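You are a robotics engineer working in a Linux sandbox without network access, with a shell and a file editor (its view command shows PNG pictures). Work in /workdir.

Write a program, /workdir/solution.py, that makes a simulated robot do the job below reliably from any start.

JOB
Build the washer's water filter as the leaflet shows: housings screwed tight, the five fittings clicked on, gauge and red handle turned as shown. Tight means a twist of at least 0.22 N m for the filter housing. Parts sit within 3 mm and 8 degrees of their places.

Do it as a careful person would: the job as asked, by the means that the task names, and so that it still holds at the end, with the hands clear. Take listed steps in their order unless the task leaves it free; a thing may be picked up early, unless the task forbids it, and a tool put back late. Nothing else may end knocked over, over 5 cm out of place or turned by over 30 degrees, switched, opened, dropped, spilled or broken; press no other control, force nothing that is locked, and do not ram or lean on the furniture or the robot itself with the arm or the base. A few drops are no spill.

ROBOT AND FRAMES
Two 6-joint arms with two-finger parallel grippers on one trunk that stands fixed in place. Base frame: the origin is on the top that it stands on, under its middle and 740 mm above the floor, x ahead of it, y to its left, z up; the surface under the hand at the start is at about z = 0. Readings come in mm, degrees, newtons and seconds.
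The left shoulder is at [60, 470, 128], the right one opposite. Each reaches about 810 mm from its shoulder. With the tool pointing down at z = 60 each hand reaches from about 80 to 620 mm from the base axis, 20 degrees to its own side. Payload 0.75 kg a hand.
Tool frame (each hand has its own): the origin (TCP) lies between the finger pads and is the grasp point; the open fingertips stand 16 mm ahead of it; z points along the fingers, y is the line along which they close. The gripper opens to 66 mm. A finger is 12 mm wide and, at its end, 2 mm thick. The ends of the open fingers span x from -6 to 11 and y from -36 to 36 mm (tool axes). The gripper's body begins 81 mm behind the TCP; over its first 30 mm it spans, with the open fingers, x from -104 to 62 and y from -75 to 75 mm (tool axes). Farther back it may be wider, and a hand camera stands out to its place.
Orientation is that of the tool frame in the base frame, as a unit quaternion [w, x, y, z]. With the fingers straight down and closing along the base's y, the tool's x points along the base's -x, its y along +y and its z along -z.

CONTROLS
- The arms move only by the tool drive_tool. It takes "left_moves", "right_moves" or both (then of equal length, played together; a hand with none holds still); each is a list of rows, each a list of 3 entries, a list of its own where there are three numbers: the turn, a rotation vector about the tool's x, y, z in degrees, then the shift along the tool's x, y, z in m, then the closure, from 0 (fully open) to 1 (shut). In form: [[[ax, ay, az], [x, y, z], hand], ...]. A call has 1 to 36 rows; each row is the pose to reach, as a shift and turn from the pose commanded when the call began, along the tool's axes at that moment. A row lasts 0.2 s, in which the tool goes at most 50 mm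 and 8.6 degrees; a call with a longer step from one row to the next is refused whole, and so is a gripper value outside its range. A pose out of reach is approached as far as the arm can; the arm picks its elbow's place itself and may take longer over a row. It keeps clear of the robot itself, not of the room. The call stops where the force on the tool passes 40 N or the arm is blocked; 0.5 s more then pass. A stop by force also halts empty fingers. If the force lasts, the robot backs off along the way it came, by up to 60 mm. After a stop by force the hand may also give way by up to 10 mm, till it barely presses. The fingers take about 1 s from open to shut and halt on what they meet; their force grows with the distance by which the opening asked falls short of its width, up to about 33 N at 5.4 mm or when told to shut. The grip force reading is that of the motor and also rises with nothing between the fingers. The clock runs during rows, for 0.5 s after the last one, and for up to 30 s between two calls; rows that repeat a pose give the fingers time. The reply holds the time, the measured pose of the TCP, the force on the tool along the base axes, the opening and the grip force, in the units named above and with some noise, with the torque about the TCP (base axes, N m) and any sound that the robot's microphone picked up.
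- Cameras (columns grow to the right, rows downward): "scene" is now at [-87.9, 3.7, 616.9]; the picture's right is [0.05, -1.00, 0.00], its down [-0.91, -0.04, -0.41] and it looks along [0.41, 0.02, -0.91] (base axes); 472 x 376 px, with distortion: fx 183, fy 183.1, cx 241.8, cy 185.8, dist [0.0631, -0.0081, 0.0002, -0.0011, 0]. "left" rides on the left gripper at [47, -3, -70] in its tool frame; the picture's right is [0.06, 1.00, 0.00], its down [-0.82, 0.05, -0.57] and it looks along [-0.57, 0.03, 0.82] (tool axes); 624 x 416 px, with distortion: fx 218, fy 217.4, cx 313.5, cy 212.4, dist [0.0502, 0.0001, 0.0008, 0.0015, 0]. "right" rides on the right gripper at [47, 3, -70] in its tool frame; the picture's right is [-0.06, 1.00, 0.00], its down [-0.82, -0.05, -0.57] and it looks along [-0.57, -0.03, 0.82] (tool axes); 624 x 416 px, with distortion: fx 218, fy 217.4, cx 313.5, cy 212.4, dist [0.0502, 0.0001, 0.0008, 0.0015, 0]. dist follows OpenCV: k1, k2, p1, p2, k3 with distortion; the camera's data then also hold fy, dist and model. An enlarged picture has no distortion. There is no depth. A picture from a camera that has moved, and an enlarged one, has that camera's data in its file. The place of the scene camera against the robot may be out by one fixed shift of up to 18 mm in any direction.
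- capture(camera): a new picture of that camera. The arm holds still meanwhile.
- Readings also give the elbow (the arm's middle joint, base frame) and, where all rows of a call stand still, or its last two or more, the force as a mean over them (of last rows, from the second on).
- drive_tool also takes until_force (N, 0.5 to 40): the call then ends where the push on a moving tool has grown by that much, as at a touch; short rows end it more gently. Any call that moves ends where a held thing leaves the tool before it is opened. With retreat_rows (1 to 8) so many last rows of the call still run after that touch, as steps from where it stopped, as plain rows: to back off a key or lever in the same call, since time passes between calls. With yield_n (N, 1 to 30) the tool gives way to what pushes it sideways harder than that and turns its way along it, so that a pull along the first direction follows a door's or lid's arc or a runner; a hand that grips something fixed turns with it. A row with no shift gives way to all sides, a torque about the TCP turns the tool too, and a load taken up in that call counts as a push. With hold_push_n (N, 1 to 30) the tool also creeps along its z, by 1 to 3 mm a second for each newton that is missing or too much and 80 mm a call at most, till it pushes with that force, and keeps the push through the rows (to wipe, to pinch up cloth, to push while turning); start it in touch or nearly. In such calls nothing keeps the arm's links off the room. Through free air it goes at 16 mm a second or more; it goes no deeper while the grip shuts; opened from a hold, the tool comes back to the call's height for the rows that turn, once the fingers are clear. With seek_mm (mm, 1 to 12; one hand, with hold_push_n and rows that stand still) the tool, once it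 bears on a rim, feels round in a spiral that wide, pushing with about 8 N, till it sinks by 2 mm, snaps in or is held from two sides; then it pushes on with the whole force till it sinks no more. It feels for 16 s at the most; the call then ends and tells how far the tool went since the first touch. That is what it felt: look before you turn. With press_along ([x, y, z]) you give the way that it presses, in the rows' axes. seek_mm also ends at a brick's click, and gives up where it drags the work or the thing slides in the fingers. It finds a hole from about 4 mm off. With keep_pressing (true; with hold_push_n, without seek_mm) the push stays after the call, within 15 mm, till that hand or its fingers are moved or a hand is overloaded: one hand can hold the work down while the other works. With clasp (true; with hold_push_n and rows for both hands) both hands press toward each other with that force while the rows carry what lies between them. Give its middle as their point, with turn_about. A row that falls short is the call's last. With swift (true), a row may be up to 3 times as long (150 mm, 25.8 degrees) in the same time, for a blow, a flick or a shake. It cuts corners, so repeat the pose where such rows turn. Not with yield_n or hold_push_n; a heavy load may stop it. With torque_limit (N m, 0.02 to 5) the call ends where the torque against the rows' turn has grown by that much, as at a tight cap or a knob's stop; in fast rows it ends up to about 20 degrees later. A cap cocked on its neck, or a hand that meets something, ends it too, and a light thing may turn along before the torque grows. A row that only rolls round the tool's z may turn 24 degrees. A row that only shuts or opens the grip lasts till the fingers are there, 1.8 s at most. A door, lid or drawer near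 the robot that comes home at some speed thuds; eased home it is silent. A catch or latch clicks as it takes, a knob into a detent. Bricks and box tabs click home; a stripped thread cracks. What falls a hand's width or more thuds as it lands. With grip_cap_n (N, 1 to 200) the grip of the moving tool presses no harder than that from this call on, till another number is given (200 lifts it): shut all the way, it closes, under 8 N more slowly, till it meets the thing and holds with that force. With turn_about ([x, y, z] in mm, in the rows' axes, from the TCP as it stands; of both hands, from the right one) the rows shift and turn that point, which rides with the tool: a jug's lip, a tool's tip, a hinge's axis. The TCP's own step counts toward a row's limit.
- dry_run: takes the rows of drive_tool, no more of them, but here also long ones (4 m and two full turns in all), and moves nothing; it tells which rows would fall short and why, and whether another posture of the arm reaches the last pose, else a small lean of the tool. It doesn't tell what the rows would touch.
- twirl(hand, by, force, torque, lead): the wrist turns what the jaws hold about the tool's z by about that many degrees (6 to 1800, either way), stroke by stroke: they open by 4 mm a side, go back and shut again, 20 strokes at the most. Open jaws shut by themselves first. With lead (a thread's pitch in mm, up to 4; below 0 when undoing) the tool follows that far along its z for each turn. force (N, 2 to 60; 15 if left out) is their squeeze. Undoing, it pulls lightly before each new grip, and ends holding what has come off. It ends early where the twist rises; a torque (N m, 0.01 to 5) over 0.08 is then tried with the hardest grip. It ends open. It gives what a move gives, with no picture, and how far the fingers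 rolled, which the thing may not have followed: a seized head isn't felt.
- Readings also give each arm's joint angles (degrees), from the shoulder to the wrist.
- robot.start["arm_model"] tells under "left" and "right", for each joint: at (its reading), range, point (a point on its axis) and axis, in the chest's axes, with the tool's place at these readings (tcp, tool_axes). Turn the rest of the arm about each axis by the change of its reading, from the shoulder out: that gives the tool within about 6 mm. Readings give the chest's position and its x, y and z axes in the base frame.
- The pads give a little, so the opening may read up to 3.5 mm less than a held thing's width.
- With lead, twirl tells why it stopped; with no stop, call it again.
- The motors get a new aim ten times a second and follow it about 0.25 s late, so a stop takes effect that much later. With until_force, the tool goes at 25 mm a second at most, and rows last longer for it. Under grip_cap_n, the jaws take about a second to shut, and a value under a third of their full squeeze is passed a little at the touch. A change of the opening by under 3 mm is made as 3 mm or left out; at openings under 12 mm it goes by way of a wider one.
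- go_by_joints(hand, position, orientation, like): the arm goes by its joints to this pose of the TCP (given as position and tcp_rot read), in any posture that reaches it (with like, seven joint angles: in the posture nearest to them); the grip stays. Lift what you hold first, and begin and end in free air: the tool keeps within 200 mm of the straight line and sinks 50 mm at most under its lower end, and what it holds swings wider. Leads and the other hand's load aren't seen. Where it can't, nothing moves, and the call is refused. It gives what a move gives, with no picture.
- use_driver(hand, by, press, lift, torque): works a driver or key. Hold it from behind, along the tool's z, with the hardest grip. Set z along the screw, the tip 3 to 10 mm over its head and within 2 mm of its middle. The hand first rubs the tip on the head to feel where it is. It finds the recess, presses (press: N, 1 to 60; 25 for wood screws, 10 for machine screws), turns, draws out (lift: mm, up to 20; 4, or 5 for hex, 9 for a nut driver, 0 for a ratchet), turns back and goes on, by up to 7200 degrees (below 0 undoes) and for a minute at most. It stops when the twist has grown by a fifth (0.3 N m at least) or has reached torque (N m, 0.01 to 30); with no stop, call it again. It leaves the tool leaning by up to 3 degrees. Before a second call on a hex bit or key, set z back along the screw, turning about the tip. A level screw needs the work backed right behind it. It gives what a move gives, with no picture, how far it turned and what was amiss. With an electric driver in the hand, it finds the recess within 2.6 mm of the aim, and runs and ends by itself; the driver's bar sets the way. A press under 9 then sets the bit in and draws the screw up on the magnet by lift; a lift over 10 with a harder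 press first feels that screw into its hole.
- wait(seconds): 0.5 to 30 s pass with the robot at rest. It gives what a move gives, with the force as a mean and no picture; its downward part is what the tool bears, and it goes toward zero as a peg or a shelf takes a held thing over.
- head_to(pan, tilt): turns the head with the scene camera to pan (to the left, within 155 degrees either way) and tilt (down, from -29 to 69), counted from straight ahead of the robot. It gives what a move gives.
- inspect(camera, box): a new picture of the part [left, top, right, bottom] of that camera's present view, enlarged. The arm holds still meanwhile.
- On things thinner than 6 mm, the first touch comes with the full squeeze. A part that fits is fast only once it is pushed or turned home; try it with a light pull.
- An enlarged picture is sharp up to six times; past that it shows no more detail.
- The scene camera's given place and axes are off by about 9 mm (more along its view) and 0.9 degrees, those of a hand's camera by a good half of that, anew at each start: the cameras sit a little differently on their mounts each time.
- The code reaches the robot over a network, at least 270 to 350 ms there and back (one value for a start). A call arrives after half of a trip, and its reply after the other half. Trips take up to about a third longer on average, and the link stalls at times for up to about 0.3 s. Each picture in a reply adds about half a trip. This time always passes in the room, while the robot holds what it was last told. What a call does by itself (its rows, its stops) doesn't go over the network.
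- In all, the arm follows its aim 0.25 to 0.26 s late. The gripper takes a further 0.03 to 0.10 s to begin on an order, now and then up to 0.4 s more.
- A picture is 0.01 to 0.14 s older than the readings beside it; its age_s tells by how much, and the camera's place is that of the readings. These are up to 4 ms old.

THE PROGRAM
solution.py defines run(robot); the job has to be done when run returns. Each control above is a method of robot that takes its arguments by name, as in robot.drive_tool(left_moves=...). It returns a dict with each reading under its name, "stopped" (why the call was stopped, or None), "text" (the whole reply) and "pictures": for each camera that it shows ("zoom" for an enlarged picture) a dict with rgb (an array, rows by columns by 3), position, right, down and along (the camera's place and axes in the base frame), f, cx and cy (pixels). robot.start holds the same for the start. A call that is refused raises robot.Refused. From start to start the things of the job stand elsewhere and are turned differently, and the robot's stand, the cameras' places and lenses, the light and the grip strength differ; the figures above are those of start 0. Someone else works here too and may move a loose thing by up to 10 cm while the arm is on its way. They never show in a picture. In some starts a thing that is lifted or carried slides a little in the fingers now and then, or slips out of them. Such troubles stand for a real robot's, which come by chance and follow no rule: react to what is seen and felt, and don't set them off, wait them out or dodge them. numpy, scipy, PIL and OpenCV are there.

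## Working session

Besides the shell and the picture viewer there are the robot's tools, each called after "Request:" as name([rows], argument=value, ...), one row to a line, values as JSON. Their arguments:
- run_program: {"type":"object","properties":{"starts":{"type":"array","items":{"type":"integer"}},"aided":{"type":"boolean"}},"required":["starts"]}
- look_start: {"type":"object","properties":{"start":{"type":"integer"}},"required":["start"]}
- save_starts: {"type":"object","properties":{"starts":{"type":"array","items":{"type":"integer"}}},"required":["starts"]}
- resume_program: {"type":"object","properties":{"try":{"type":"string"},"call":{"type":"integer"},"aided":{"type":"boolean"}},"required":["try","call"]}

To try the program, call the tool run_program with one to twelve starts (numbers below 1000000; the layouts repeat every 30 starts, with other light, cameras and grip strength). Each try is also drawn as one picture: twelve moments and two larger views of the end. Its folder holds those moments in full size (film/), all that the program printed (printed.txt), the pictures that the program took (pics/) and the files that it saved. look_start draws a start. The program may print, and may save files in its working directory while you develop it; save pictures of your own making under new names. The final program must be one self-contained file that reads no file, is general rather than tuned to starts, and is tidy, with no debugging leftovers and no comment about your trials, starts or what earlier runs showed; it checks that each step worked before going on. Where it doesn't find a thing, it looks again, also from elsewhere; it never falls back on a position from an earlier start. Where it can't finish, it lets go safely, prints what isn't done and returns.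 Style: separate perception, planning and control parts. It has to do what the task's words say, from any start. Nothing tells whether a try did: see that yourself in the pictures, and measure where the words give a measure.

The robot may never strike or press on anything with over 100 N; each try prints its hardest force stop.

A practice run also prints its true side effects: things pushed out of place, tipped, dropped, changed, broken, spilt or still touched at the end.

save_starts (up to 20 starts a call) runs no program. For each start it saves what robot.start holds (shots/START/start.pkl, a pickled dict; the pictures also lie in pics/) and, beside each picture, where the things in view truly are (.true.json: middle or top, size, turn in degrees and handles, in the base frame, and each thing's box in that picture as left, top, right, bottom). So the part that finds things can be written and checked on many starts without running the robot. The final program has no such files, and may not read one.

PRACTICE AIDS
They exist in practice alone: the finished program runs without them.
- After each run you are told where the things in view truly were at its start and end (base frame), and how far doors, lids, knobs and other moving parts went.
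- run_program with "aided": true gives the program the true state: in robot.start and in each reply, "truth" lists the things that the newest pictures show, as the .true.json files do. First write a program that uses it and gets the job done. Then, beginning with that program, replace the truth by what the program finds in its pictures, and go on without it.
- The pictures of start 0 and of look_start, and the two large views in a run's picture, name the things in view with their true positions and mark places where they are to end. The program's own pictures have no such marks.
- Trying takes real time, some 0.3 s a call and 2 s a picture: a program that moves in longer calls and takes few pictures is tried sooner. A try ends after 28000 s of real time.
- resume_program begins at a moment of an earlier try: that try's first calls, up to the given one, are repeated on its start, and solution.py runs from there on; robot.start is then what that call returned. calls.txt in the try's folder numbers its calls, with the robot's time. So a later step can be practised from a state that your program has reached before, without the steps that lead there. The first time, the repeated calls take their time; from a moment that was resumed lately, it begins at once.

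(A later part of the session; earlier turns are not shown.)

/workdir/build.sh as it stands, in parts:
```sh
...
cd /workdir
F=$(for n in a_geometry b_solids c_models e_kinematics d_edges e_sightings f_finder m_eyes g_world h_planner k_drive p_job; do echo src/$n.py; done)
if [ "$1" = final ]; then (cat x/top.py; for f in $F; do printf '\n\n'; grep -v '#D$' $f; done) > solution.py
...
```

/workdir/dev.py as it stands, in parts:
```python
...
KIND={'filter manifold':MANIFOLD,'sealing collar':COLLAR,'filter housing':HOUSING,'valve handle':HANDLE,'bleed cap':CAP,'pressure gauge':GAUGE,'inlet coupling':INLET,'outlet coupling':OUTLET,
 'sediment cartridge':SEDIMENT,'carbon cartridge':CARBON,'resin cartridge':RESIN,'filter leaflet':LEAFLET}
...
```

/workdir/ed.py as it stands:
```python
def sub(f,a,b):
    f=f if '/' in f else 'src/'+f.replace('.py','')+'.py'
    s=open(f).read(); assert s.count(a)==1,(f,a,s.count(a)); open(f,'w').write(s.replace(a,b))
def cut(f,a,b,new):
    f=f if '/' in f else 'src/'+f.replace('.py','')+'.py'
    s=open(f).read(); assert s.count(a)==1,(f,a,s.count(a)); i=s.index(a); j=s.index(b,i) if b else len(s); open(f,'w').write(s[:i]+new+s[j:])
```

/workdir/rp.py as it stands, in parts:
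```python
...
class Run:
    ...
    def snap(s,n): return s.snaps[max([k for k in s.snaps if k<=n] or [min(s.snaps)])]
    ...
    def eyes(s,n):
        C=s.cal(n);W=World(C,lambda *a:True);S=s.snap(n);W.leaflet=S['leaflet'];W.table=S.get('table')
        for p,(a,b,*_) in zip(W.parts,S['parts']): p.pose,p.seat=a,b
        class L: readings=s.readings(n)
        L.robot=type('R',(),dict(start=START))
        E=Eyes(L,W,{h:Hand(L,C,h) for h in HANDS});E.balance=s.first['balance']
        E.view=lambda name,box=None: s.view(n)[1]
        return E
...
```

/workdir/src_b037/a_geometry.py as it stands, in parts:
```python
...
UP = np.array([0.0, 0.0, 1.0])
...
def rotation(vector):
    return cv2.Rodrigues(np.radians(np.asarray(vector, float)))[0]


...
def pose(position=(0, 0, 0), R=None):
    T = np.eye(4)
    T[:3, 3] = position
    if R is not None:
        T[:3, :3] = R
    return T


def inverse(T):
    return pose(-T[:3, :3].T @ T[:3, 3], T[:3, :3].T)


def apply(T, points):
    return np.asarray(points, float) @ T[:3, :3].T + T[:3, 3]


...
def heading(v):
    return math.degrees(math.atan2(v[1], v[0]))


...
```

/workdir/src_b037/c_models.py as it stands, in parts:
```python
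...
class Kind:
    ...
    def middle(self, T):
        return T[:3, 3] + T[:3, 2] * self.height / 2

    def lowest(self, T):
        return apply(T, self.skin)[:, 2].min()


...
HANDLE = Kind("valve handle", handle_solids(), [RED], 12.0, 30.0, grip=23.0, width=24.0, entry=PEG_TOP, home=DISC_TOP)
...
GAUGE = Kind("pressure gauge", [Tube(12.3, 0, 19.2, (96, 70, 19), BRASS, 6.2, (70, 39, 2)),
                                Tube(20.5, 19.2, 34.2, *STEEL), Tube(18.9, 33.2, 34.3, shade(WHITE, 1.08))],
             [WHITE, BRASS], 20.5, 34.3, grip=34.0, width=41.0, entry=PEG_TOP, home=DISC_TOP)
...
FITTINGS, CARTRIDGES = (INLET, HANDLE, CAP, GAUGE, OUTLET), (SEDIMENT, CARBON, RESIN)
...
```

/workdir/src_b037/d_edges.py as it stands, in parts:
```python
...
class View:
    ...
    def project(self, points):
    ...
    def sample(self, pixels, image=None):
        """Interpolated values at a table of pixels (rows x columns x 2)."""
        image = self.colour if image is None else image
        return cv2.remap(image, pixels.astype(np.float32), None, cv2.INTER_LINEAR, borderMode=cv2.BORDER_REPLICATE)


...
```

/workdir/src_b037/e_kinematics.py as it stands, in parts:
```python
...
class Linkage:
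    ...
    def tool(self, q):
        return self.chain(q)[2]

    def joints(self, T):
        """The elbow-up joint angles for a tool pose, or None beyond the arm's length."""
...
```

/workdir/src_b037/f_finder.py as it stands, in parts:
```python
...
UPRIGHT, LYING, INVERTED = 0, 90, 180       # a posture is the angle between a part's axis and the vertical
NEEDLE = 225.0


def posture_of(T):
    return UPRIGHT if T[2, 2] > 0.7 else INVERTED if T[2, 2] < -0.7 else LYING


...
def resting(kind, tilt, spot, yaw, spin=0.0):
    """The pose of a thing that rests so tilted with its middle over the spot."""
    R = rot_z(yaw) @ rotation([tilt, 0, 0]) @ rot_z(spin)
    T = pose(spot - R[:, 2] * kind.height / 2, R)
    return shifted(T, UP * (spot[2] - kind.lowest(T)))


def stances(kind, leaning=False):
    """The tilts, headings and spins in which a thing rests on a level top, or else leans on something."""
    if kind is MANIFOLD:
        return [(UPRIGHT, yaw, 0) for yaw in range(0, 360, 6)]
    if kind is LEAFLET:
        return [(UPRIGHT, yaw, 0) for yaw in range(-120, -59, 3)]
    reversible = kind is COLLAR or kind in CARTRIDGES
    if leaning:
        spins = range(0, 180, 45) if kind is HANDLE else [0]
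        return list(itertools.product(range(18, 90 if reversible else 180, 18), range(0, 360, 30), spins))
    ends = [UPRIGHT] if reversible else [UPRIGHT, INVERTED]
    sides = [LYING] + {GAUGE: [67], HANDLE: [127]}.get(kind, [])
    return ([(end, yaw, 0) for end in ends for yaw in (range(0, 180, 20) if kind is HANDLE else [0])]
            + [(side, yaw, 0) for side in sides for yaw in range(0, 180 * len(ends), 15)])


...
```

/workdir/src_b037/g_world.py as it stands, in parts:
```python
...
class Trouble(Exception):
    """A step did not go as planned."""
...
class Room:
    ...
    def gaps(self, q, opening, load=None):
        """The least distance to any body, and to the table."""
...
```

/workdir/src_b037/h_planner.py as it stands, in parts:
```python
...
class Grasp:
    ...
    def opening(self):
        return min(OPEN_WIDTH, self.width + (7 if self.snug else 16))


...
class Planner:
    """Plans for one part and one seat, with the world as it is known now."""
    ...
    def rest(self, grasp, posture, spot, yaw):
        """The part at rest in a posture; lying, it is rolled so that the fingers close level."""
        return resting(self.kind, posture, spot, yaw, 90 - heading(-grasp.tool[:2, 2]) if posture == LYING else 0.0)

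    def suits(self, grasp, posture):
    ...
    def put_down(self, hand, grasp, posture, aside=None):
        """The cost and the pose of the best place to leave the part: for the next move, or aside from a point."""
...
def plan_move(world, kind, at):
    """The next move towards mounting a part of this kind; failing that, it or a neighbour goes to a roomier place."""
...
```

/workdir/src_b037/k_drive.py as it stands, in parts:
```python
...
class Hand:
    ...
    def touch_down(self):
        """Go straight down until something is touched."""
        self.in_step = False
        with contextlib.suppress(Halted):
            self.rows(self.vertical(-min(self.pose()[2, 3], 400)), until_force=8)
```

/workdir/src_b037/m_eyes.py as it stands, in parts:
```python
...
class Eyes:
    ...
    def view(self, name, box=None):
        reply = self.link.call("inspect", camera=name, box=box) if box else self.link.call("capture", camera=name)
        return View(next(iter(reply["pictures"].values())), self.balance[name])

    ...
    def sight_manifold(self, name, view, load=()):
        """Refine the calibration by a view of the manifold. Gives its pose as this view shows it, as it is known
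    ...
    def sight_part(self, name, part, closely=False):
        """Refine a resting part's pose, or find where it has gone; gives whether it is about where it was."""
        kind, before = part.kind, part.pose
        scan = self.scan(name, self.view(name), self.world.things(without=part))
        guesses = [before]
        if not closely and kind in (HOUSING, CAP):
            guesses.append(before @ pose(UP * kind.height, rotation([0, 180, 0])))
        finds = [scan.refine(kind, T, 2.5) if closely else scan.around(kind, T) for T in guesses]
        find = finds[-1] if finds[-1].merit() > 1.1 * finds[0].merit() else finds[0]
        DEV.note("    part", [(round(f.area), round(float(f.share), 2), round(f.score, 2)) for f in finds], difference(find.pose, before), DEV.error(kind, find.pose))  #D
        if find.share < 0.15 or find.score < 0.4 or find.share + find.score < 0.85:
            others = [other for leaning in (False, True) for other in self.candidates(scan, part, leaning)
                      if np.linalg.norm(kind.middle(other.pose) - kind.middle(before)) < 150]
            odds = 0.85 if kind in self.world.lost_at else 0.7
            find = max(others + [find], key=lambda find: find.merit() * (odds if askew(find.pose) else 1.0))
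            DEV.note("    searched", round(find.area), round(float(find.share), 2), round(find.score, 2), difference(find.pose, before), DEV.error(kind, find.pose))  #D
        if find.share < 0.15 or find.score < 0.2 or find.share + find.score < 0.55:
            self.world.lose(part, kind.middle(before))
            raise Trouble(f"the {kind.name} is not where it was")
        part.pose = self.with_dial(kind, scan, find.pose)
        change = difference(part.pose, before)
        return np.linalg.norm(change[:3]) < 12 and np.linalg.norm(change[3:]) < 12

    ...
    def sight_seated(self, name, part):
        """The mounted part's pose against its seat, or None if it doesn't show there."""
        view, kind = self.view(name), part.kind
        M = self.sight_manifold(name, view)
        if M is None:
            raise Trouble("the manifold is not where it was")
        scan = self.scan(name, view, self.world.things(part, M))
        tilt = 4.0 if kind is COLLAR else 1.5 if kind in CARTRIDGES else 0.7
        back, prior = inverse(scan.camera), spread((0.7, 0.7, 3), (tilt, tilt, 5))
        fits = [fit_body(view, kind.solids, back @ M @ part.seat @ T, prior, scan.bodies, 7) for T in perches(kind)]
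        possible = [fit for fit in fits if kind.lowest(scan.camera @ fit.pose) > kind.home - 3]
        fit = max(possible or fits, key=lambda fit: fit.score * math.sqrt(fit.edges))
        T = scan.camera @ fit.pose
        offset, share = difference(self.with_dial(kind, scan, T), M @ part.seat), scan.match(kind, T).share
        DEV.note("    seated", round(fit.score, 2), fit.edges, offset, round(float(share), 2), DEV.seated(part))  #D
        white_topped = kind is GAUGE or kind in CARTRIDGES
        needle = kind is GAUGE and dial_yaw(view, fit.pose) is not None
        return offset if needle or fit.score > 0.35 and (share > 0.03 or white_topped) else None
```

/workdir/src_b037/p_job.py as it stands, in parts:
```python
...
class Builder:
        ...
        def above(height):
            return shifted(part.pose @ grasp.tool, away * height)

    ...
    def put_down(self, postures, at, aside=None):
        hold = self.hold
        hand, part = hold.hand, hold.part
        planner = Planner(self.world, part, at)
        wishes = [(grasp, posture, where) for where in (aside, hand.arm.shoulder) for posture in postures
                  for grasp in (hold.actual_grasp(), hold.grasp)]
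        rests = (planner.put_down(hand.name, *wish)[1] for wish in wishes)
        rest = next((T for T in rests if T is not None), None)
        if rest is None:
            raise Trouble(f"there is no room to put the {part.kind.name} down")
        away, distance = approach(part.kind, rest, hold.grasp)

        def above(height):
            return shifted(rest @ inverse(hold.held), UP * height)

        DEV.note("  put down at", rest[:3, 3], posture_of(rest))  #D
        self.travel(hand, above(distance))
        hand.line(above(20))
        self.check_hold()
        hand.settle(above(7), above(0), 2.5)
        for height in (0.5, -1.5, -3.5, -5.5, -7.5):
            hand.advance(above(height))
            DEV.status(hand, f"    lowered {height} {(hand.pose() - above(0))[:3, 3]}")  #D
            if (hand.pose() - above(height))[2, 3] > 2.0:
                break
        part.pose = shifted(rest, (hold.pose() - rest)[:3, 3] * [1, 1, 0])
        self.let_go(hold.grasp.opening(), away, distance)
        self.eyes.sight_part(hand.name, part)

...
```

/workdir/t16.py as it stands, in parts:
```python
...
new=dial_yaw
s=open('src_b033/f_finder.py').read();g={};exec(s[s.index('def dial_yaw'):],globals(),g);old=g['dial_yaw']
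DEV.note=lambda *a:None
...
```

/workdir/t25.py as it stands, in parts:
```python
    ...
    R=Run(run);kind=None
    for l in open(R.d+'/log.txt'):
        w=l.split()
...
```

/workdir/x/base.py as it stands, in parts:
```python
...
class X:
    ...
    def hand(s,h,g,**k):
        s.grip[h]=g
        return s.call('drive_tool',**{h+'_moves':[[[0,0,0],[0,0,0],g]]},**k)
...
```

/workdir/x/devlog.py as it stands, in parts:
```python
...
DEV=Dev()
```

```bash
cd /workdir && python3 - <<'E'
from ed import *
sub('f_finder','NEEDLE = 225.0\n','TIPPED = {GAUGE: 67, HANDLE: 124}           # other tilts in which these parts come to rest on their sides\nNEEDLE = 225.0\n')
sub('f_finder','sides = [LYING] + {GAUGE: [67], HANDLE: [127]}.get(kind, [])','sides = [LYING, TIPPED[kind]] if kind in TIPPED else [LYING]')
sub('m_eyes','''            guesses.append(before @ pose(UP * kind.height, rotation([0, 180, 0])))
''','''            guesses.append(before @ pose(UP * kind.height, rotation([0, 180, 0])))
        if not closely and kind in TIPPED and posture_of(before) == LYING:
            spot = kind.middle(before) * [1, 1, 0] + UP * kind.lowest(before)
            guesses.append(resting(kind, TIPPED[kind], spot, heading(before[:3, 2]) + 90))
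''')
sub('m_eyes','''        view, kind = self.view(name), part.kind
        M = self.sight_manifold(name, view)
        if M is None:
            raise Trouble("the manifold is not where it was")
        scan''','''        view, kind = self.view(name), part.kind

        def merit(fit):     # a cartridge's white top may have no outline, but its bore is dark
            bore = view.project(apply(fit.pose, [(x, y, kind.height) for x in (-2.8, 2.8) for y in (-2.8, 2.8)]))
            pallor = view.sample(bore[None], view.rgb).mean() / 400 if kind in CARTRIDGES else 0.0
            return (fit.score - pallor) * math.sqrt(fit.edges)

        M = self.sight_manifold(name, view)
        if M is None:
            raise Trouble("the manifold is not where it was")
        scan''')
sub('m_eyes','key=lambda fit: fit.score * math.sqrt(fit.edges))','key=merit)')
sub('p_job','''        planner = Planner(self.world, part, at)
        wishes =''','''        planner = Planner(self.world, part, at)

        def is_clear(T):    # also as the part really sits in the fingers
            q = None if T is None else hand.arm.joints(T @ inverse(hold.held))
            return q is not None and min(planner.rooms[hand.name].gaps(q, hold.grasp.opening())) > -3

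        wishes =''')
sub('p_job','''        rests = (planner.put_down(hand.name, *wish)[1] for wish in wishes)
        rest = next((T for T in rests if T is not None), None)
''','''        rest = next(filter(is_clear, (planner.put_down(hand.name, *wish)[1] for wish in wishes)), None)
''')
sub('p_job','''            if (hand.pose() - above(height))[2, 3] > 2.0:
                break
''','''            if (hand.pose() - above(height))[2, 3] > 2.0:
                break
        else:
            hand.touch_down()
''')
E
grep -n "def heading" -A4 src/a_geometry.py; (python3 t13.py 'handle|gauge' $(ls runs | grep -E '^(037)_') > v/r1.txt 2>&1 & python3 t13.py 'handle|gauge' $(ls runs | grep -E '^(036)_') 027_start59 034_start83 > v/r2.txt 2>&1; wait); cat v/r1.txt v/r2.txt | python3 -c "
import sys,re
n=0
for l in sys.stdin:
    m=re.findall(r'tilt (\d+)/(\d+)',l);n+=1
    if len(m)<2 or abs(int(m[-1][0])-int(m[-1][1]))>6 or abs(int(m[0][0])-int(m[0][1]))>6 or m[-1][0] not in ('0','90'): print(l.strip()[:200])
print(n)"
```

```text
67:def heading(v):
68-    return math.degrees(math.atan2(v[1], v[0]))
69-
70-
71-def angle_between(a, b):
start89 779 pressure gauge True | old [(660, 0.5, 0.59)] err [ 2.2 -2.7 -1. ] tilt 68/65 | new part [(660, 0.5, 0.58), (660, 0.5, 0.58)] err [ 2.3 -2.7 -1. ] tilt 68/65
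start89 782 pressure gauge True | old [(660, 0.5, 0.47)] err [ 2.7 -2.4 -1. ] tilt 68/66 | new part [(660, 0.5, 0.47)] err [ 2.7 -2.5 -1. ] tilt 68/66
start92 401 pressure gauge False | old [(-747, -0.54, 0.0)] err [-18.5  86.5  -1.1] tilt 1/0 | new searched 647 0.82 0.56 [107.57  44.65  20.53  86.26 -29.88 -29.92] err err [ 15.1 -10.4   2.3] tilt 1
start92 458 pressure gauge True | old [(1319, 0.79, 0.3)] err [ 16.5 -15.6   4.2] tilt 0/89 | new searched 1319 0.79 0.3 err [ 16.5 -15.6   4.2] tilt 0/89
start92 461 pressure gauge LOST | old [(272, 0.16, 0.2)] err [ 17.  -15.6   3. ] tilt 0/89 | new searched 272 0.16 0.2 err [ 17.  -15.6   3. ] tilt 0/89
start93 493 valve handle True | old [(743, 0.68, 0.68)] err [ 1.5 -5.5 -1.5] tilt 121/117 | new part [(743, 0.68, 0.68), (729, 0.66, 0.7)] err [ 1.5 -5.5 -1.5] tilt 121/117
start93 496 valve handle True | old [(639, 0.57, 0.56)] err [ 1.8 -5.4 -1.2] tilt 121/118 | new part [(639, 0.57, 0.57)] err [ 1.8 -5.4 -1.1] tilt 121/118
start93 530 valve handle True | old [(557, 0.51, 0.46)] err [ 2.4  0.5 -2.1] tilt 122/90 | new part [(556, 0.51, 0.46), (538, 0.49, 0.51)] err [ 2.4  0.5 -2.1] tilt 122/90
start93 533 valve handle True | old [(399, 0.35, 0.41)] err [ 1.8  0.2 -2.3] tilt 122/90 | new searched 395 0.35 0.4 err [ 1.7  0.2 -2. ] tilt 122/90
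start93 638 valve handle True | old [(605, 0.52, 0.83)] err [ 2.7 -3.2 -1. ] tilt 122/123 | new part [(605, 0.52, 0.84), (605, 0.52, 0.8)] err [ 2.7 -3.2 -0.9] tilt 122/123
start93 641 valve handle True | old [(524, 0.47, 0.64)] err [ 2.7 -3.2 -1.2] tilt 122/122 | new part [(523, 0.47, 0.7)] err [ 2.7 -3.3 -1.2] tilt 122/122
start100 764 pressure gauge False | old [(-848, -0.49, 0.0)] err [21.1 54.6  0.6] tilt 180/0 | new searched 659 0.48 0.47 err [ 3.9 -0.9  2. ] tilt 180/179
start100 813 pressure gauge True | old [(479, 0.38, 0.56)] err [ 3.2 -0.9  2.3] tilt 180/179 | new part [(338, 0.43, 0.56)] err [ 3.2 -0.9  2.3] tilt 180/179
start100 816 pressure gauge True | old [(480, 0.38, 0.44)] err [ 3.3 -1.3  2.7] tilt 180/179 | new part [(357, 0.43, 0.45)] err [ 3.3 -1.3  2.7] tilt 180/179
start100 887 pressure gauge True | old [(350, 0.28, 0.54)] err [ 3.2 -1.5  1.5] tilt 180/179 | new searched 202 0.26 0.54 err [ 3.2 -1.5  1.5] tilt 180/179
start100 890 pressure gauge True | old [(310, 0.25, 0.46)] err [ 3.1 -1.3  1.5] tilt 180/179 | new searched 204 0.25 0.46 err [ 3.1 -1.3  1.4] tilt 180/179
start214 237 valve handle True | old [(680, 0.64, 0.75)] err [ 2.4  1.2 -1.7] tilt 121/89 | new part [(680, 0.64, 0.75), (652, 0.6, 0.71)] err [ 2.4  1.2 -1.7] tilt 121/89
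start214 240 valve handle True | old [(583, 0.53, 0.56)] err [ 2.8  1.  -3.5] tilt 121/90 | new part [(583, 0.53, 0.56)] err [ 2.8  1.  -3.4] tilt 121/90
start214 371 valve handle True | old [(754, 0.69, 0.74)] err [1.8 2.3 0.1] tilt 122/123 | new part [(753, 0.69, 0.75), (753, 0.69, 0.75)] err [1.8 2.3 0.1] tilt 122/123
start214 374 valve handle True | old [(651, 0.6, 0.6)] err [ 1.4  2.4 -0.3] tilt 122/122 | new part [(651, 0.6, 0.6)] err [ 1.4  2.4 -0.3] tilt 122/122
start99 236 valve handle False | old [(502, 0.43, 0.26)] err [2.1 8.3 0.5] tilt 122/90 | new part [(501, 0.44, 0.27), (679, 0.5, 0.68)] err [ 2.4  7.  -0.8] tilt 122/117
start99 239 valve handle True | old [(253, 0.26, 0.29)] err [ 0.6  9.4 -3.9] tilt 122/90 | new part [(279, 0.23, 0.67)] err [ 2.3  7.4 -0.5] tilt 122/118
start99 367 valve handle True | old [(816, 0.76, 0.81)] err [1.3 7.  0.6] tilt 122/129 | new part [(816, 0.76, 0.81), (816, 0.76, 0.81)] err [1.3 7.  0.6] tilt 122/129
start99 370 valve handle True | old [(768, 0.68, 0.75)] err [ 1.3  6.9 -1.1] tilt 122/124 | new part [(768, 0.68, 0.75)] err [ 1.3  6.9 -1.1] tilt 122/124
start59 679 pressure gauge LOST | old [(-795, -0.48, 0.0)] err [ 243.6 -215.9    0.4] tilt 180/0 | new searched -769 -0.53 0.0 err [ 238.2 -238.3    0.2] tilt 180/0
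start59 803 pressure gauge True | old [(621, 0.49, 0.48)] err [ 2.1 -4.1 -1.2] tilt 180/179 | new part [(390, 0.51, 0.59)] err [ 2.1 -4.1 -1.2] tilt 180/179
start59 806 pressure gauge True | old [(648, 0.51, 0.3)] err [ 2.4 -3.9 -0.8] tilt 180/179 | new part [(437, 0.55, 0.4)] err [ 2.4 -3.9 -0.8] tilt 180/179
start59 1487 pressure gauge False | old [(315, 0.24, 0.37)] err [ 1.9 -3.3 -2.2] tilt 90/88 | new searched 358 0.33 0.36 err [-4.3 -3.6 -4.4] tilt 90/67
start83 451 pressure gauge True | old [(660, 0.5, 0.63)] err [ 5.6 -1.3 -1.1] tilt 68/69 | new part [(660, 0.5, 0.62), (660, 0.5, 0.62)] err [ 5.6 -1.3 -1.1] tilt 68/69
start83 454 pressure gauge True | old [(660, 0.5, 0.58)] err [ 5.  -1.8 -2.7] tilt 68/63 | new part [(660, 0.5, 0.58)] err [ 5.  -1.8 -2.6] tilt 68/64
248
```

```bash
cd /workdir && python3 - <<'E'
from ed import *
sub('m_eyes','''        if not closely and kind in TIPPED and posture_of(before) == LYING:
            spot = kind.middle(before) * [1, 1, 0] + UP * kind.lowest(before)
            guesses.append(resting(kind, TIPPED[kind], spot, heading(before[:3, 2]) + 90))
''','')
sub('f_finder','HANDLE: 124}','HANDLE: 122}')
sub('h_planner','''        """The part at rest in a posture; lying, it is rolled so that the fingers close level."""
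        return resting(self.kind, posture, spot, yaw, 90 - heading(-grasp.tool[:2, 2]) if posture == LYING else 0.0)
''','''        """The part at rest in a posture. Lying, it is rolled so that the fingers close level, and the handle,
        which would tip onto its bar, is laid down so."""
        if posture != LYING:
            return resting(self.kind, posture, spot, yaw)
        tilt = TIPPED[HANDLE] if self.kind is HANDLE else LYING
        return resting(self.kind, tilt, spot, yaw, 90 - heading(-grasp.tool[:2, 2]))
''')
E
cat > t26.py <<'E'
# t26.py name RUN..: the planned chain of moves for the first part of a kind
from rp import *
kind=KIND[sys.argv[1]]
for run in sys.argv[2:]:
    R=Run(run);L=[l for l in open(R.d+'/log.txt')]
    l=next(l for l in L if '== '+kind.name in l);at=eval(l[l.index('('):])
    ms=[l.split() for l in L if ' move '+kind.name in l];n=int(ms[0][0])
    S=R.snap(n);k=max(k for k in R.files if k<=n);E=R.eyes(k);W=E.world;DEV.note=lambda *a:None
    for p,(a,b,*_) in zip(W.parts,S['parts']): p.pose,p.seat=a,b
    out=[]
    for i in range(8):
        try: m=plan_move(W,kind,at)
        except Trouble as t: out.append(str(t));break
        out.append(f'{m.part.kind.name[:3]} {m.hand[0]}{m.grasp.lean:.0f}:{m.cost:.0f}>{m.posture}')
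        if m.posture is None: break
        m.part.pose=Planner(W,m.part,at if m.aside is None else None).put_down(m.hand,m.grasp,m.posture,m.aside)[1]
    print(run,len(ms),'|',' '.join(out))
E
(python3 t26.py 'valve handle' $(ls runs | grep -E '^(037|034)_') > v/r1.txt 2>&1 & python3 t26.py 'valve handle' $(ls runs | grep -E '^(036|033)_') > v/r2.txt 2>&1; wait); cat v/r1.txt v/r2.txt
```

```text
034_start52 4 | val r-115:24>90 val r-115:23>90 val r-135:23>90 val r-135:23>90 val r-135:23>90 val r-135:23>90 val r-135:23>90 val r-135:23>90
034_start59 2 | val r-45:10>0 val r0:4>None
034_start75 3 | val r90:27>90 val r115:24>90 val r115:24>90 val r115:24>90 val r115:24>90 val r115:24>90 val r115:24>90 val r115:24>90
034_start76 2 | val r-45:11>0 val r0:4>None
034_start77 2 | val r-48:10>0 val r0:4>None
034_start78 2 | val r48:10>0 val l0:5>None
034_start79 4 | val r102:31>90 val r115:23>90 val r115:23>90 val r115:23>90 val r115:23>90 val r115:23>90 val r115:23>90 val r115:23>90
034_start80 2 | val r48:11>0 val r0:4>None
034_start81 3 | val r-115:23>90 val r-135:23>90 val r-135:23>90 val r-135:23>90 val r-135:23>90 val r-135:23>90 val r-135:23>90 val r-135:23>90
034_start82 4 | val r-115:24>90 val r-115:23>90 val r-135:23>90 val r-135:23>90 val r-135:23>90 val r-135:23>90 val r-135:23>90 val r-135:23>90
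034_start83 3 | val r-115:24>90 val r-135:23>90 val r-135:23>90 val r-135:23>90 val r-135:23>90 val r-135:23>90 val r-135:23>90 val r-135:23>90
034_start84 4 | sed r0:3>0 val r102:23>90 val r115:23>90 val r115:23>90 val r115:23>90 val r115:23>90 val r115:23>90 val r115:23>90
037_start103 2 | val r55:11>0 val l0:4>None
037_start86 2 | val r-48:9>0 val r0:4>None
037_start89 2 | val r-45:10>0 val r0:4>None
037_start90 3 | val r90:24>90 val r102:23>90 val r115:23>90 val r115:23>90 val r115:23>90 val r115:23>90 val r115:23>90 val r115:23>90
037_start91 3 | val r115:27>90 val r115:23>90 val r115:23>90 val r115:23>90 val r115:23>90 val r115:23>90 val r115:23>90 val r115:23>90
037_start92 2 | val r-48:12>0 val r0:4>None
037_start93 7 | val r102:23>90 val r115:24>90 val r115:24>90 val r115:24>90 val r115:24>90 val r115:24>90 val r115:24>90 val r115:24>90
037_start94 3 | val r102:24>90 val r102:23>90 val r102:23>90 val r102:23>90 val r102:23>90 val r102:23>90 val r102:23>90 val r102:23>90
037_start95 4 | val r90:28>90 val r115:23>90 val r115:23>90 val r115:23>90 val r115:23>90 val r115:23>90 val r115:23>90 val r115:23>90
037_start96 3 | val r-115:23>90 val r-115:23>90 val r-115:23>90 val r-115:23>90 val r-115:23>90 val r-115:23>90 val r-115:23>90 val r-115:23>90
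037_start97 3 | val r135:26>90 val r115:23>90 val r102:23>90 val r102:23>90 val r102:23>90 val r102:23>90 val r102:23>90 val r102:23>90
037_start98 3 | val r102:26>90 val r115:23>90 val r115:23>90 val r115:23>90 val r115:23>90 val r115:23>90 val r115:23>90 val r115:23>90
033_start52 4 | val r-115:24>90 val r-115:23>90 val r-135:23>90 val r-135:23>90 val r-135:23>90 val r-135:23>90 val r-135:23>90 val r-135:23>90
033_start59 2 | val r-45:10>0 val r0:4>None
033_start65 4 | val r90:28>90 val r115:23>90 val r115:23>90 val r115:23>90 val r115:23>90 val r115:23>90 val r115:23>90 val r115:23>90
033_start66 3 | val r-115:23>90 val r-115:23>90 val r-115:23>90 val r-115:23>90 val r-115:23>90 val r-115:23>90 val r-115:23>90 val r-115:23>90
033_start67 3 | val r135:26>90 val r102:23>90 val r102:23>90 val r102:23>90 val r102:23>90 val r102:23>90 val r102:23>90 val r102:23>90
033_start68 3 | val r102:26>90 val r115:23>90 val r115:23>90 val r115:23>90 val r115:23>90 val r115:23>90 val r115:23>90 val r115:23>90
033_start69 5 | val r90:26>90 val r115:23>90 val r115:23>90 val r115:23>90 val r115:23>90 val r115:23>90 val r115:23>90 val r115:23>90
033_start70 3 | val r-135:23>90 val r-135:23>90 val r-135:23>90 val r-135:23>90 val r-135:23>90 val r-135:23>90 val r-135:23>90 val r-135:23>90
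033_start71 4 | val r-102:24>90 val r-135:23>90 val r-135:23>90 val r-135:23>90 val r-135:23>90 val r-135:23>90 val r-135:23>90 val r-135:23>90
033_start72 3 | val r90:26>90 val r115:23>90 val r115:23>90 val r115:23>90 val r115:23>90 val r115:23>90 val r115:23>90 val r115:23>90
033_start73 6 | val r55:11>0 val l0:4>None
033_start74 3 | val r102:24>90 val r115:23>90 val r115:23>90 val r115:23>90 val r115:23>90 val r115:23>90 val r115:23>90 val r115:23>90
036_start100 3 | val r-135:23>90 val r-135:23>90 val r-135:23>90 val r-135:23>90 val r-135:23>90 val r-135:23>90 val r-135:23>90 val r-135:23>90
036_start101 3 | val r-102:24>90 val r-135:23>90 val r-135:23>90 val r-135:23>90 val r-135:23>90 val r-135:23>90 val r-135:23>90 val r-135:23>90
036_start102 3 | val r90:26>90 val r115:23>90 val r115:23>90 val r115:23>90 val r115:23>90 val r115:23>90 val r115:23>90 val r115:23>90
036_start213 3 | val r102:23>90 val r115:24>90 val r115:24>90 val r115:24>90 val r115:24>90 val r115:24>90 val r115:24>90 val r115:24>90
036_start214 6 | val r90:24>90 val r102:23>90 val r102:23>90 val r102:23>90 val r102:23>90 val r102:23>90 val r102:23>90 val r102:23>90
036_start220 3 | val r-115:23>90 val r-135:23>90 val r-135:23>90 val r-135:23>90 val r-135:23>90 val r-135:23>90 val r-135:23>90 val r-135:23>90
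036_start221 3 | val r-102:24>90 val r-135:23>90 val r-135:23>90 val r-135:23>90 val r-135:23>90 val r-135:23>90 val r-135:23>90 val r-135:23>90
036_start85 3 | val l-115:24>90 val l-135:23>90 val l-135:23>90 val l-135:23>90 val l-135:23>90 val l-135:23>90 val l-135:23>90 val l-135:23>90
036_start86 2 | val r-48:9>0 val r0:4>None
036_start87 3 | val r-115:24>90 val r-115:23>90 val r-115:23>90 val r-115:23>90 val r-115:23>90 val r-115:23>90 val r-115:23>90 val r-115:23>90
036_start88 2 | val r-45:12>0 val l0:4>None
036_start99 5 | val r90:26>90 val r115:23>90 val r115:23>90 val r115:23>90 val r115:23>90 val r115:23>90 val r115:23>90 val r115:23>90
```

```bash
cd /workdir && cp src_b037/h_planner.py src/h_planner.py && python3 - <<'E'
from ed import *
sub('m_eyes','''            guesses.append(before @ pose(UP * kind.height, rotation([0, 180, 0])))
''','''            guesses.append(before @ pose(UP * kind.height, rotation([0, 180, 0])))
        if not closely and kind is HANDLE and posture_of(before) == LYING:
            spot = kind.middle(before) * [1, 1, 0] + UP * kind.lowest(before)
            guesses.append(resting(kind, TIPPED[kind], spot, heading(before[:3, 2]) + 90))
''')
E
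(python3 t26.py 'valve handle' $(ls runs | grep -E '^(037)_') > v/r1.txt 2>&1 & python3 t13.py 'handle' $(ls runs | grep -E '^(034|033)_') > v/r2.txt 2>&1; wait); cat v/r1.txt;  cat v/r2.txt | python3 -c "
import sys,re
n=0
for l in sys.stdin:
    m=re.findall(r'tilt (\d+)/(\d+)',l);n+=1
    if len(m)<2 or abs(int(m[-1][0])-int(m[-1][1]))>6 or abs(int(m[0][0])-int(m[0][1]))>6 : print(l.strip()[:200])
print(n)"; diff -r src src_b037
```

```text
037_start103 2 | val r55:11>0 val l0:4>None
037_start86 2 | val r-48:9>0 val r0:4>None
037_start89 2 | val r-45:10>0 val r0:4>None
037_start90 3 | val r-90:7>90 val r55:11>0 val l0:4>None
037_start91 3 | val r115:12>90 val l-45:11>0 val l0:4>None
037_start92 2 | val r-48:12>0 val r0:4>None
037_start93 7 | val r102:7>90 val l-48:9>0 val l0:4>None
037_start94 3 | val r90:6>90 val r55:9>0 val r0:4>None
037_start95 4 | val r90:24>90 val r102:7>90 val r48:11>0 val l0:5>None
037_start96 3 | val r-102:6>90 val r-48:11>0 val r0:4>None
037_start97 3 | val r-90:11>90 val r-48:11>0 val r0:5>None
037_start98 3 | val r102:11>90 val r55:11>0 val r0:4>None
start69 236 valve handle False | old [(503, 0.43, 0.28)] err [-2.   9.7  1.5] tilt 122/90 | new part [(504, 0.43, 0.28), (676, 0.5, 0.66)] err [-0.3  7.2  1. ] tilt 122/116
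start69 321 valve handle True | old [(664, 0.61, 0.71)] err [-1.4  6.8  1.4] tilt 122/129 | new part [(666, 0.62, 0.7)] err [-1.4  6.8  1.3] tilt 122/129
start69 383 valve handle True | old [(747, 0.7, 0.72)] err [-5.2  9.3  0.1] tilt 122/90 | new part [(748, 0.7, 0.72), (739, 0.68, 0.68)] err [-5.2  9.3  0.1] tilt 122/90
start69 386 valve handle True | old [(616, 0.56, 0.64)] err [-5.7  9.8 -2. ] tilt 122/90 | new part [(616, 0.56, 0.65)] err [-5.7  9.8 -2. ] tilt 122/90
start73 343 valve handle False | old [(-647, -0.58, 0.0)] err [-87.5  29.4  -0.8] tilt 122/90 | new searched 515 0.46 0.69 [21.14  5.49 72.35 32.06  2.04 -1.1 ] err err [-5.2 -7.3 -4. ] tilt 122/122
149
diff -r src/f_finder.py src_b037/f_finder.py
6d5
< TIPPED = {GAUGE: 67, HANDLE: 122}           # other tilts in which these parts come to rest on their sides
36c35
<     sides = [LYING, TIPPED[kind]] if kind in TIPPED else [LYING]
---
>     sides = [LYING] + {GAUGE: [67], HANDLE: [127]}.get(kind, [])
diff -r src/m_eyes.py src_b037/m_eyes.py
168,170d167
<         if not closely and kind is HANDLE and posture_of(before) == LYING:
<             spot = kind.middle(before) * [1, 1, 0] + UP * kind.lowest(before)
<             guesses.append(resting(kind, TIPPED[kind], spot, heading(before[:3, 2]) + 90))
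212,217d208
< 
<         def merit(fit):     # a cartridge's white top may have no outline, but its bore is dark
<             bore = view.project(apply(fit.pose, [(x, y, kind.height) for x in (-2.8, 2.8) for y in (-2.8, 2.8)]))
<             pallor = view.sample(bore[None], view.rgb).mean() / 400 if kind in CARTRIDGES else 0.0
<             return (fit.score - pallor) * math.sqrt(fit.edges)
< 
226c217
<         fit = max(possible or fits, key=merit)
---
>         fit = max(possible or fits, key=lambda fit: fit.score * math.sqrt(fit.edges))
diff -r src/p_job.py src_b037/p_job.py
200,204d199
< 
<         def is_clear(T):    # also as the part really sits in the fingers
<             q = None if T is None else hand.arm.joints(T @ inverse(hold.held))
<             return q is not None and min(planner.rooms[hand.name].gaps(q, hold.grasp.opening())) > -3
< 
207c202,203
<         rest = next(filter(is_clear, (planner.put_down(hand.name, *wish)[1] for wish in wishes)), None)
---
>         rests = (planner.put_down(hand.name, *wish)[1] for wish in wishes)
>         rest = next((T for T in rests if T is not None), None)
225,226d220
<         else:
<             hand.touch_down()
```

```bash
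cd /workdir && ./build.sh final && grep -nE "DEV|#D|open\(|pickle|truth" solution.py; python3 lint.py | grep -v unused; python3 lint.py | tail -5; cat x/top.py; cat src/e_sightings.py; sed -n 1,60p src/g_world.py
```

```text
2379 solution.py
long lines []
unused origin in send
unused up in vertical
unused postures in put_down
unused spot in hand_above
long lines []
"""Builds the washer's water filter: five fittings, three collars, three cartridges and three housings.

Perception fits solid models of the things to the pictures, and learns the errors of the arms and the cameras from
views of the manifold. Planning chooses hands, grasps, resting places and routes. Control carries out one step of the
leaflet after the other, checks each by sight, sound or twist, and looks round and tries again if one goes wrong.
"""

import contextlib
import functools
import itertools
import math
from dataclasses import dataclass, replace

import cv2
import numpy as np
from scipy.spatial import ConvexHull
from scipy.spatial.distance import cdist
from scipy.spatial.transform import Rotation
# ======================================================================================
# Perception: what the pictures tell about the errors of the arms and the cameras
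# ======================================================================================


class Calibration:
    """Joint offsets, gravity flex and camera mounts of both arms, the head camera's error and the manifold's
    place, estimated together from all sightings of the manifold by an iterated Kalman filter."""

    ARM = {"left": slice(0, 18), "right": slice(18, 36)}
    HEAD, PLACE = slice(36, 42), slice(42, 45)
    WOBBLE = spread(0.4, 0.13)

    def __init__(self, start):
        self.arms = {hand: Linkage(start, hand) for hand in HANDS}
        self.nominal = {hand: inverse(tool_reading(start, hand)) @ View(start["pictures"][hand]).stated
                        for hand in HANDS}
        arm = [0.7, 0.7, 0.7, 2.5, 2.0, 3.0] + [0.01, 0.4, 0.6, 0.8, 0.6, 0.01] + [6, 6, 6, 0.5, 0.5, 0.5]
        self.prior = np.diag(np.array(2 * arm + [12, 12, 12, 0.8, 0.8, 0.8] + [300, 300, 90]) ** 2.0)
        self.origin = np.zeros(45)
        self.state, self.covariance, self.sightings = self.origin.copy(), self.prior.copy(), []

    def flex(self, hand, q, state=None):
        """True joint angles less those read."""
        errors = (self.state if state is None else state)[self.ARM[hand]]
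        return errors[:6] + errors[6:12] * (gravity_load(q) - [0, 1.1, 1.0, 0, 0, 0])

    def true_tool(self, hand, reading, state=None):
        q = self.arms[hand].joints(reading)
        return reading if q is None else self.arms[hand].tool(q + self.flex(hand, q, state))

    def read_joints(self, hand, T):
        """The joint readings at which the tool truly has this pose."""
        q = self.arms[hand].joints(T)
        return None if q is None else q - self.flex(hand, q - self.flex(hand, q))

    def mount(self, hand, state=None):
        """The hand camera's pose in the tool's frame."""
        return nudged(self.nominal[hand], (self.state if state is None else state)[self.ARM[hand]][12:])

    def camera(self, name, stated, state=None):
        state = self.state if state is None else state
        if name not in HANDS:
            shift, turn = state[self.HEAD].reshape(2, 3)
            return pose(stated[:3, 3] + shift, rotation(turn) @ stated[:3, :3])
        return self.true_tool(name, stated @ inverse(self.nominal[name]), state) @ self.mount(name, state)

    def manifold(self, state=None):
        x, y, yaw = (self.state if state is None else state)[self.PLACE]
        return pose((x, y, 0), rot_z(yaw))

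    def linearise(self, predict, state):
        T = predict(state)
        return T, np.array([difference(predict(state + 0.01 * e), T) for e in np.eye(len(state))]).T / 0.01

    def expect(self, predict):
        """A predicted pose with its covariance."""
        T, J = self.linearise(predict, self.state)
        return T, J @ self.covariance @ J.T

    def manifold_in(self, name, stated):
        return lambda state: inverse(self.camera(name, stated, state)) @ self.manifold(state)

    def tool_in(self, hand):
        return lambda state: inverse(self.mount(hand, state))

    def absorb(self, predict, fit, noise, about):
        """One Kalman step, linearised about the given state."""
        T, J = self.linearise(predict, about)
        noise = noise + np.linalg.inv(fit.information + 1e-6 * np.eye(6))
        surprise = difference(fit.pose, T) - J @ (self.state - about)
        gain = self.covariance @ J.T @ np.linalg.inv(J @ self.covariance @ J.T + noise)
        keep = np.eye(len(about)) - gain @ J
        self.state = self.state + gain @ surprise
        self.covariance = keep @ self.covariance @ keep.T + gain @ noise @ gain.T

    def update(self, predict, fit, noise):
        self.sightings.append((predict, fit, noise))
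        self.absorb(predict, fit, noise, self.state)

    def refit(self):
        """Go through all sightings again, now linearised about the best estimate."""
        about, self.state, self.covariance = self.state, self.origin.copy(), self.prior.copy()
        for sighting in self.sightings:
            self.absorb(*sighting, about)

    def place_manifold(self, T, doubt=(25, 25, 4)):
        """Start the manifold's place afresh."""
        self.state[self.PLACE] = [*T[:2, 3], heading(T[:2, 0])]
        self.covariance[self.PLACE, :] = self.covariance[:, self.PLACE] = 0
        self.loosen(doubt)

    def loosen(self, doubt):
        """Allow that the manifold has moved by about so much in x, y and heading."""
        self.covariance[self.PLACE, self.PLACE] += np.diag(np.square(doubt))
        self.origin, self.prior, self.sightings = self.state.copy(), self.covariance.copy(), []
# ======================================================================================
# Planning: what stands where, and how much room there is
# ======================================================================================

STAGES = [list(zip(FITTINGS, PEGS)), [(COLLAR, cup) for cup in CUPS], list(zip(CARTRIDGES, CUPS)),
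          [(HOUSING, cup) for cup in CUPS]]
STEPS = [step for stage in STAGES for step in stage]
SPINS = range(0, 360, 15)


def seat_yaws(kind):
    return {GAUGE: (0,), HANDLE: (0, 180)}.get(kind, SPINS)


class Trouble(Exception):
    """A step did not go as planned."""


@dataclass(eq=False)
class Part:
    """A loose part has a pose in the base frame, unless it is lost or held; a mounted one has a seat instead."""
    kind: Kind
    pose: np.ndarray = None
    seat: np.ndarray = None
    snapped: bool = False
    felt: float = math.inf      # the height to which it was last pushed down
    turned: float = 0.0


class World:
    def __init__(self, calibration, reaches):
        self.calibration, self.reaches, self.leaflet, self.table = calibration, reaches, None, None
        self.setbacks, self.lost_at = [], {}
        self.parts = [Part(kind) for kind, _ in STEPS]
        self.stand = stand_bodies([arm.shoulder for arm in calibration.arms.values()])

    def manifold(self):
        return self.calibration.manifold()

    def loose(self, kind=None):
        return [part for part in self.parts if part.seat is None and kind in (None, part.kind)]

    def mounted(self, kind, at):
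        return next((part for part in self.parts if part.kind is kind and part.seat is not None
                     and tuple(part.seat[:2, 3]) == at), None)

    def free_seats(self, kind):
        return [at for other, at in STEPS if other is kind and not self.mounted(kind, at)]

    def missing(self, kind):
        return [part for part in self.loose(kind) if part.pose is None]

    def lose(self, part, spot):
        part.pose, part.seat, self.lost_at[part.kind] = None, None, spot * [1, 1, 0]

    def adopt(self, part, T):
        """Count a part as mounted if at this pose it is lined up over a free seat of its kind."""
        kind = part.kind
        for seat in [pose((*at, kind.home), rot_z(yaw)) for at in self.free_seats(kind) for yaw in seat_yaws(kind)]:
            miss = difference(T, self.manifold() @ seat)
```

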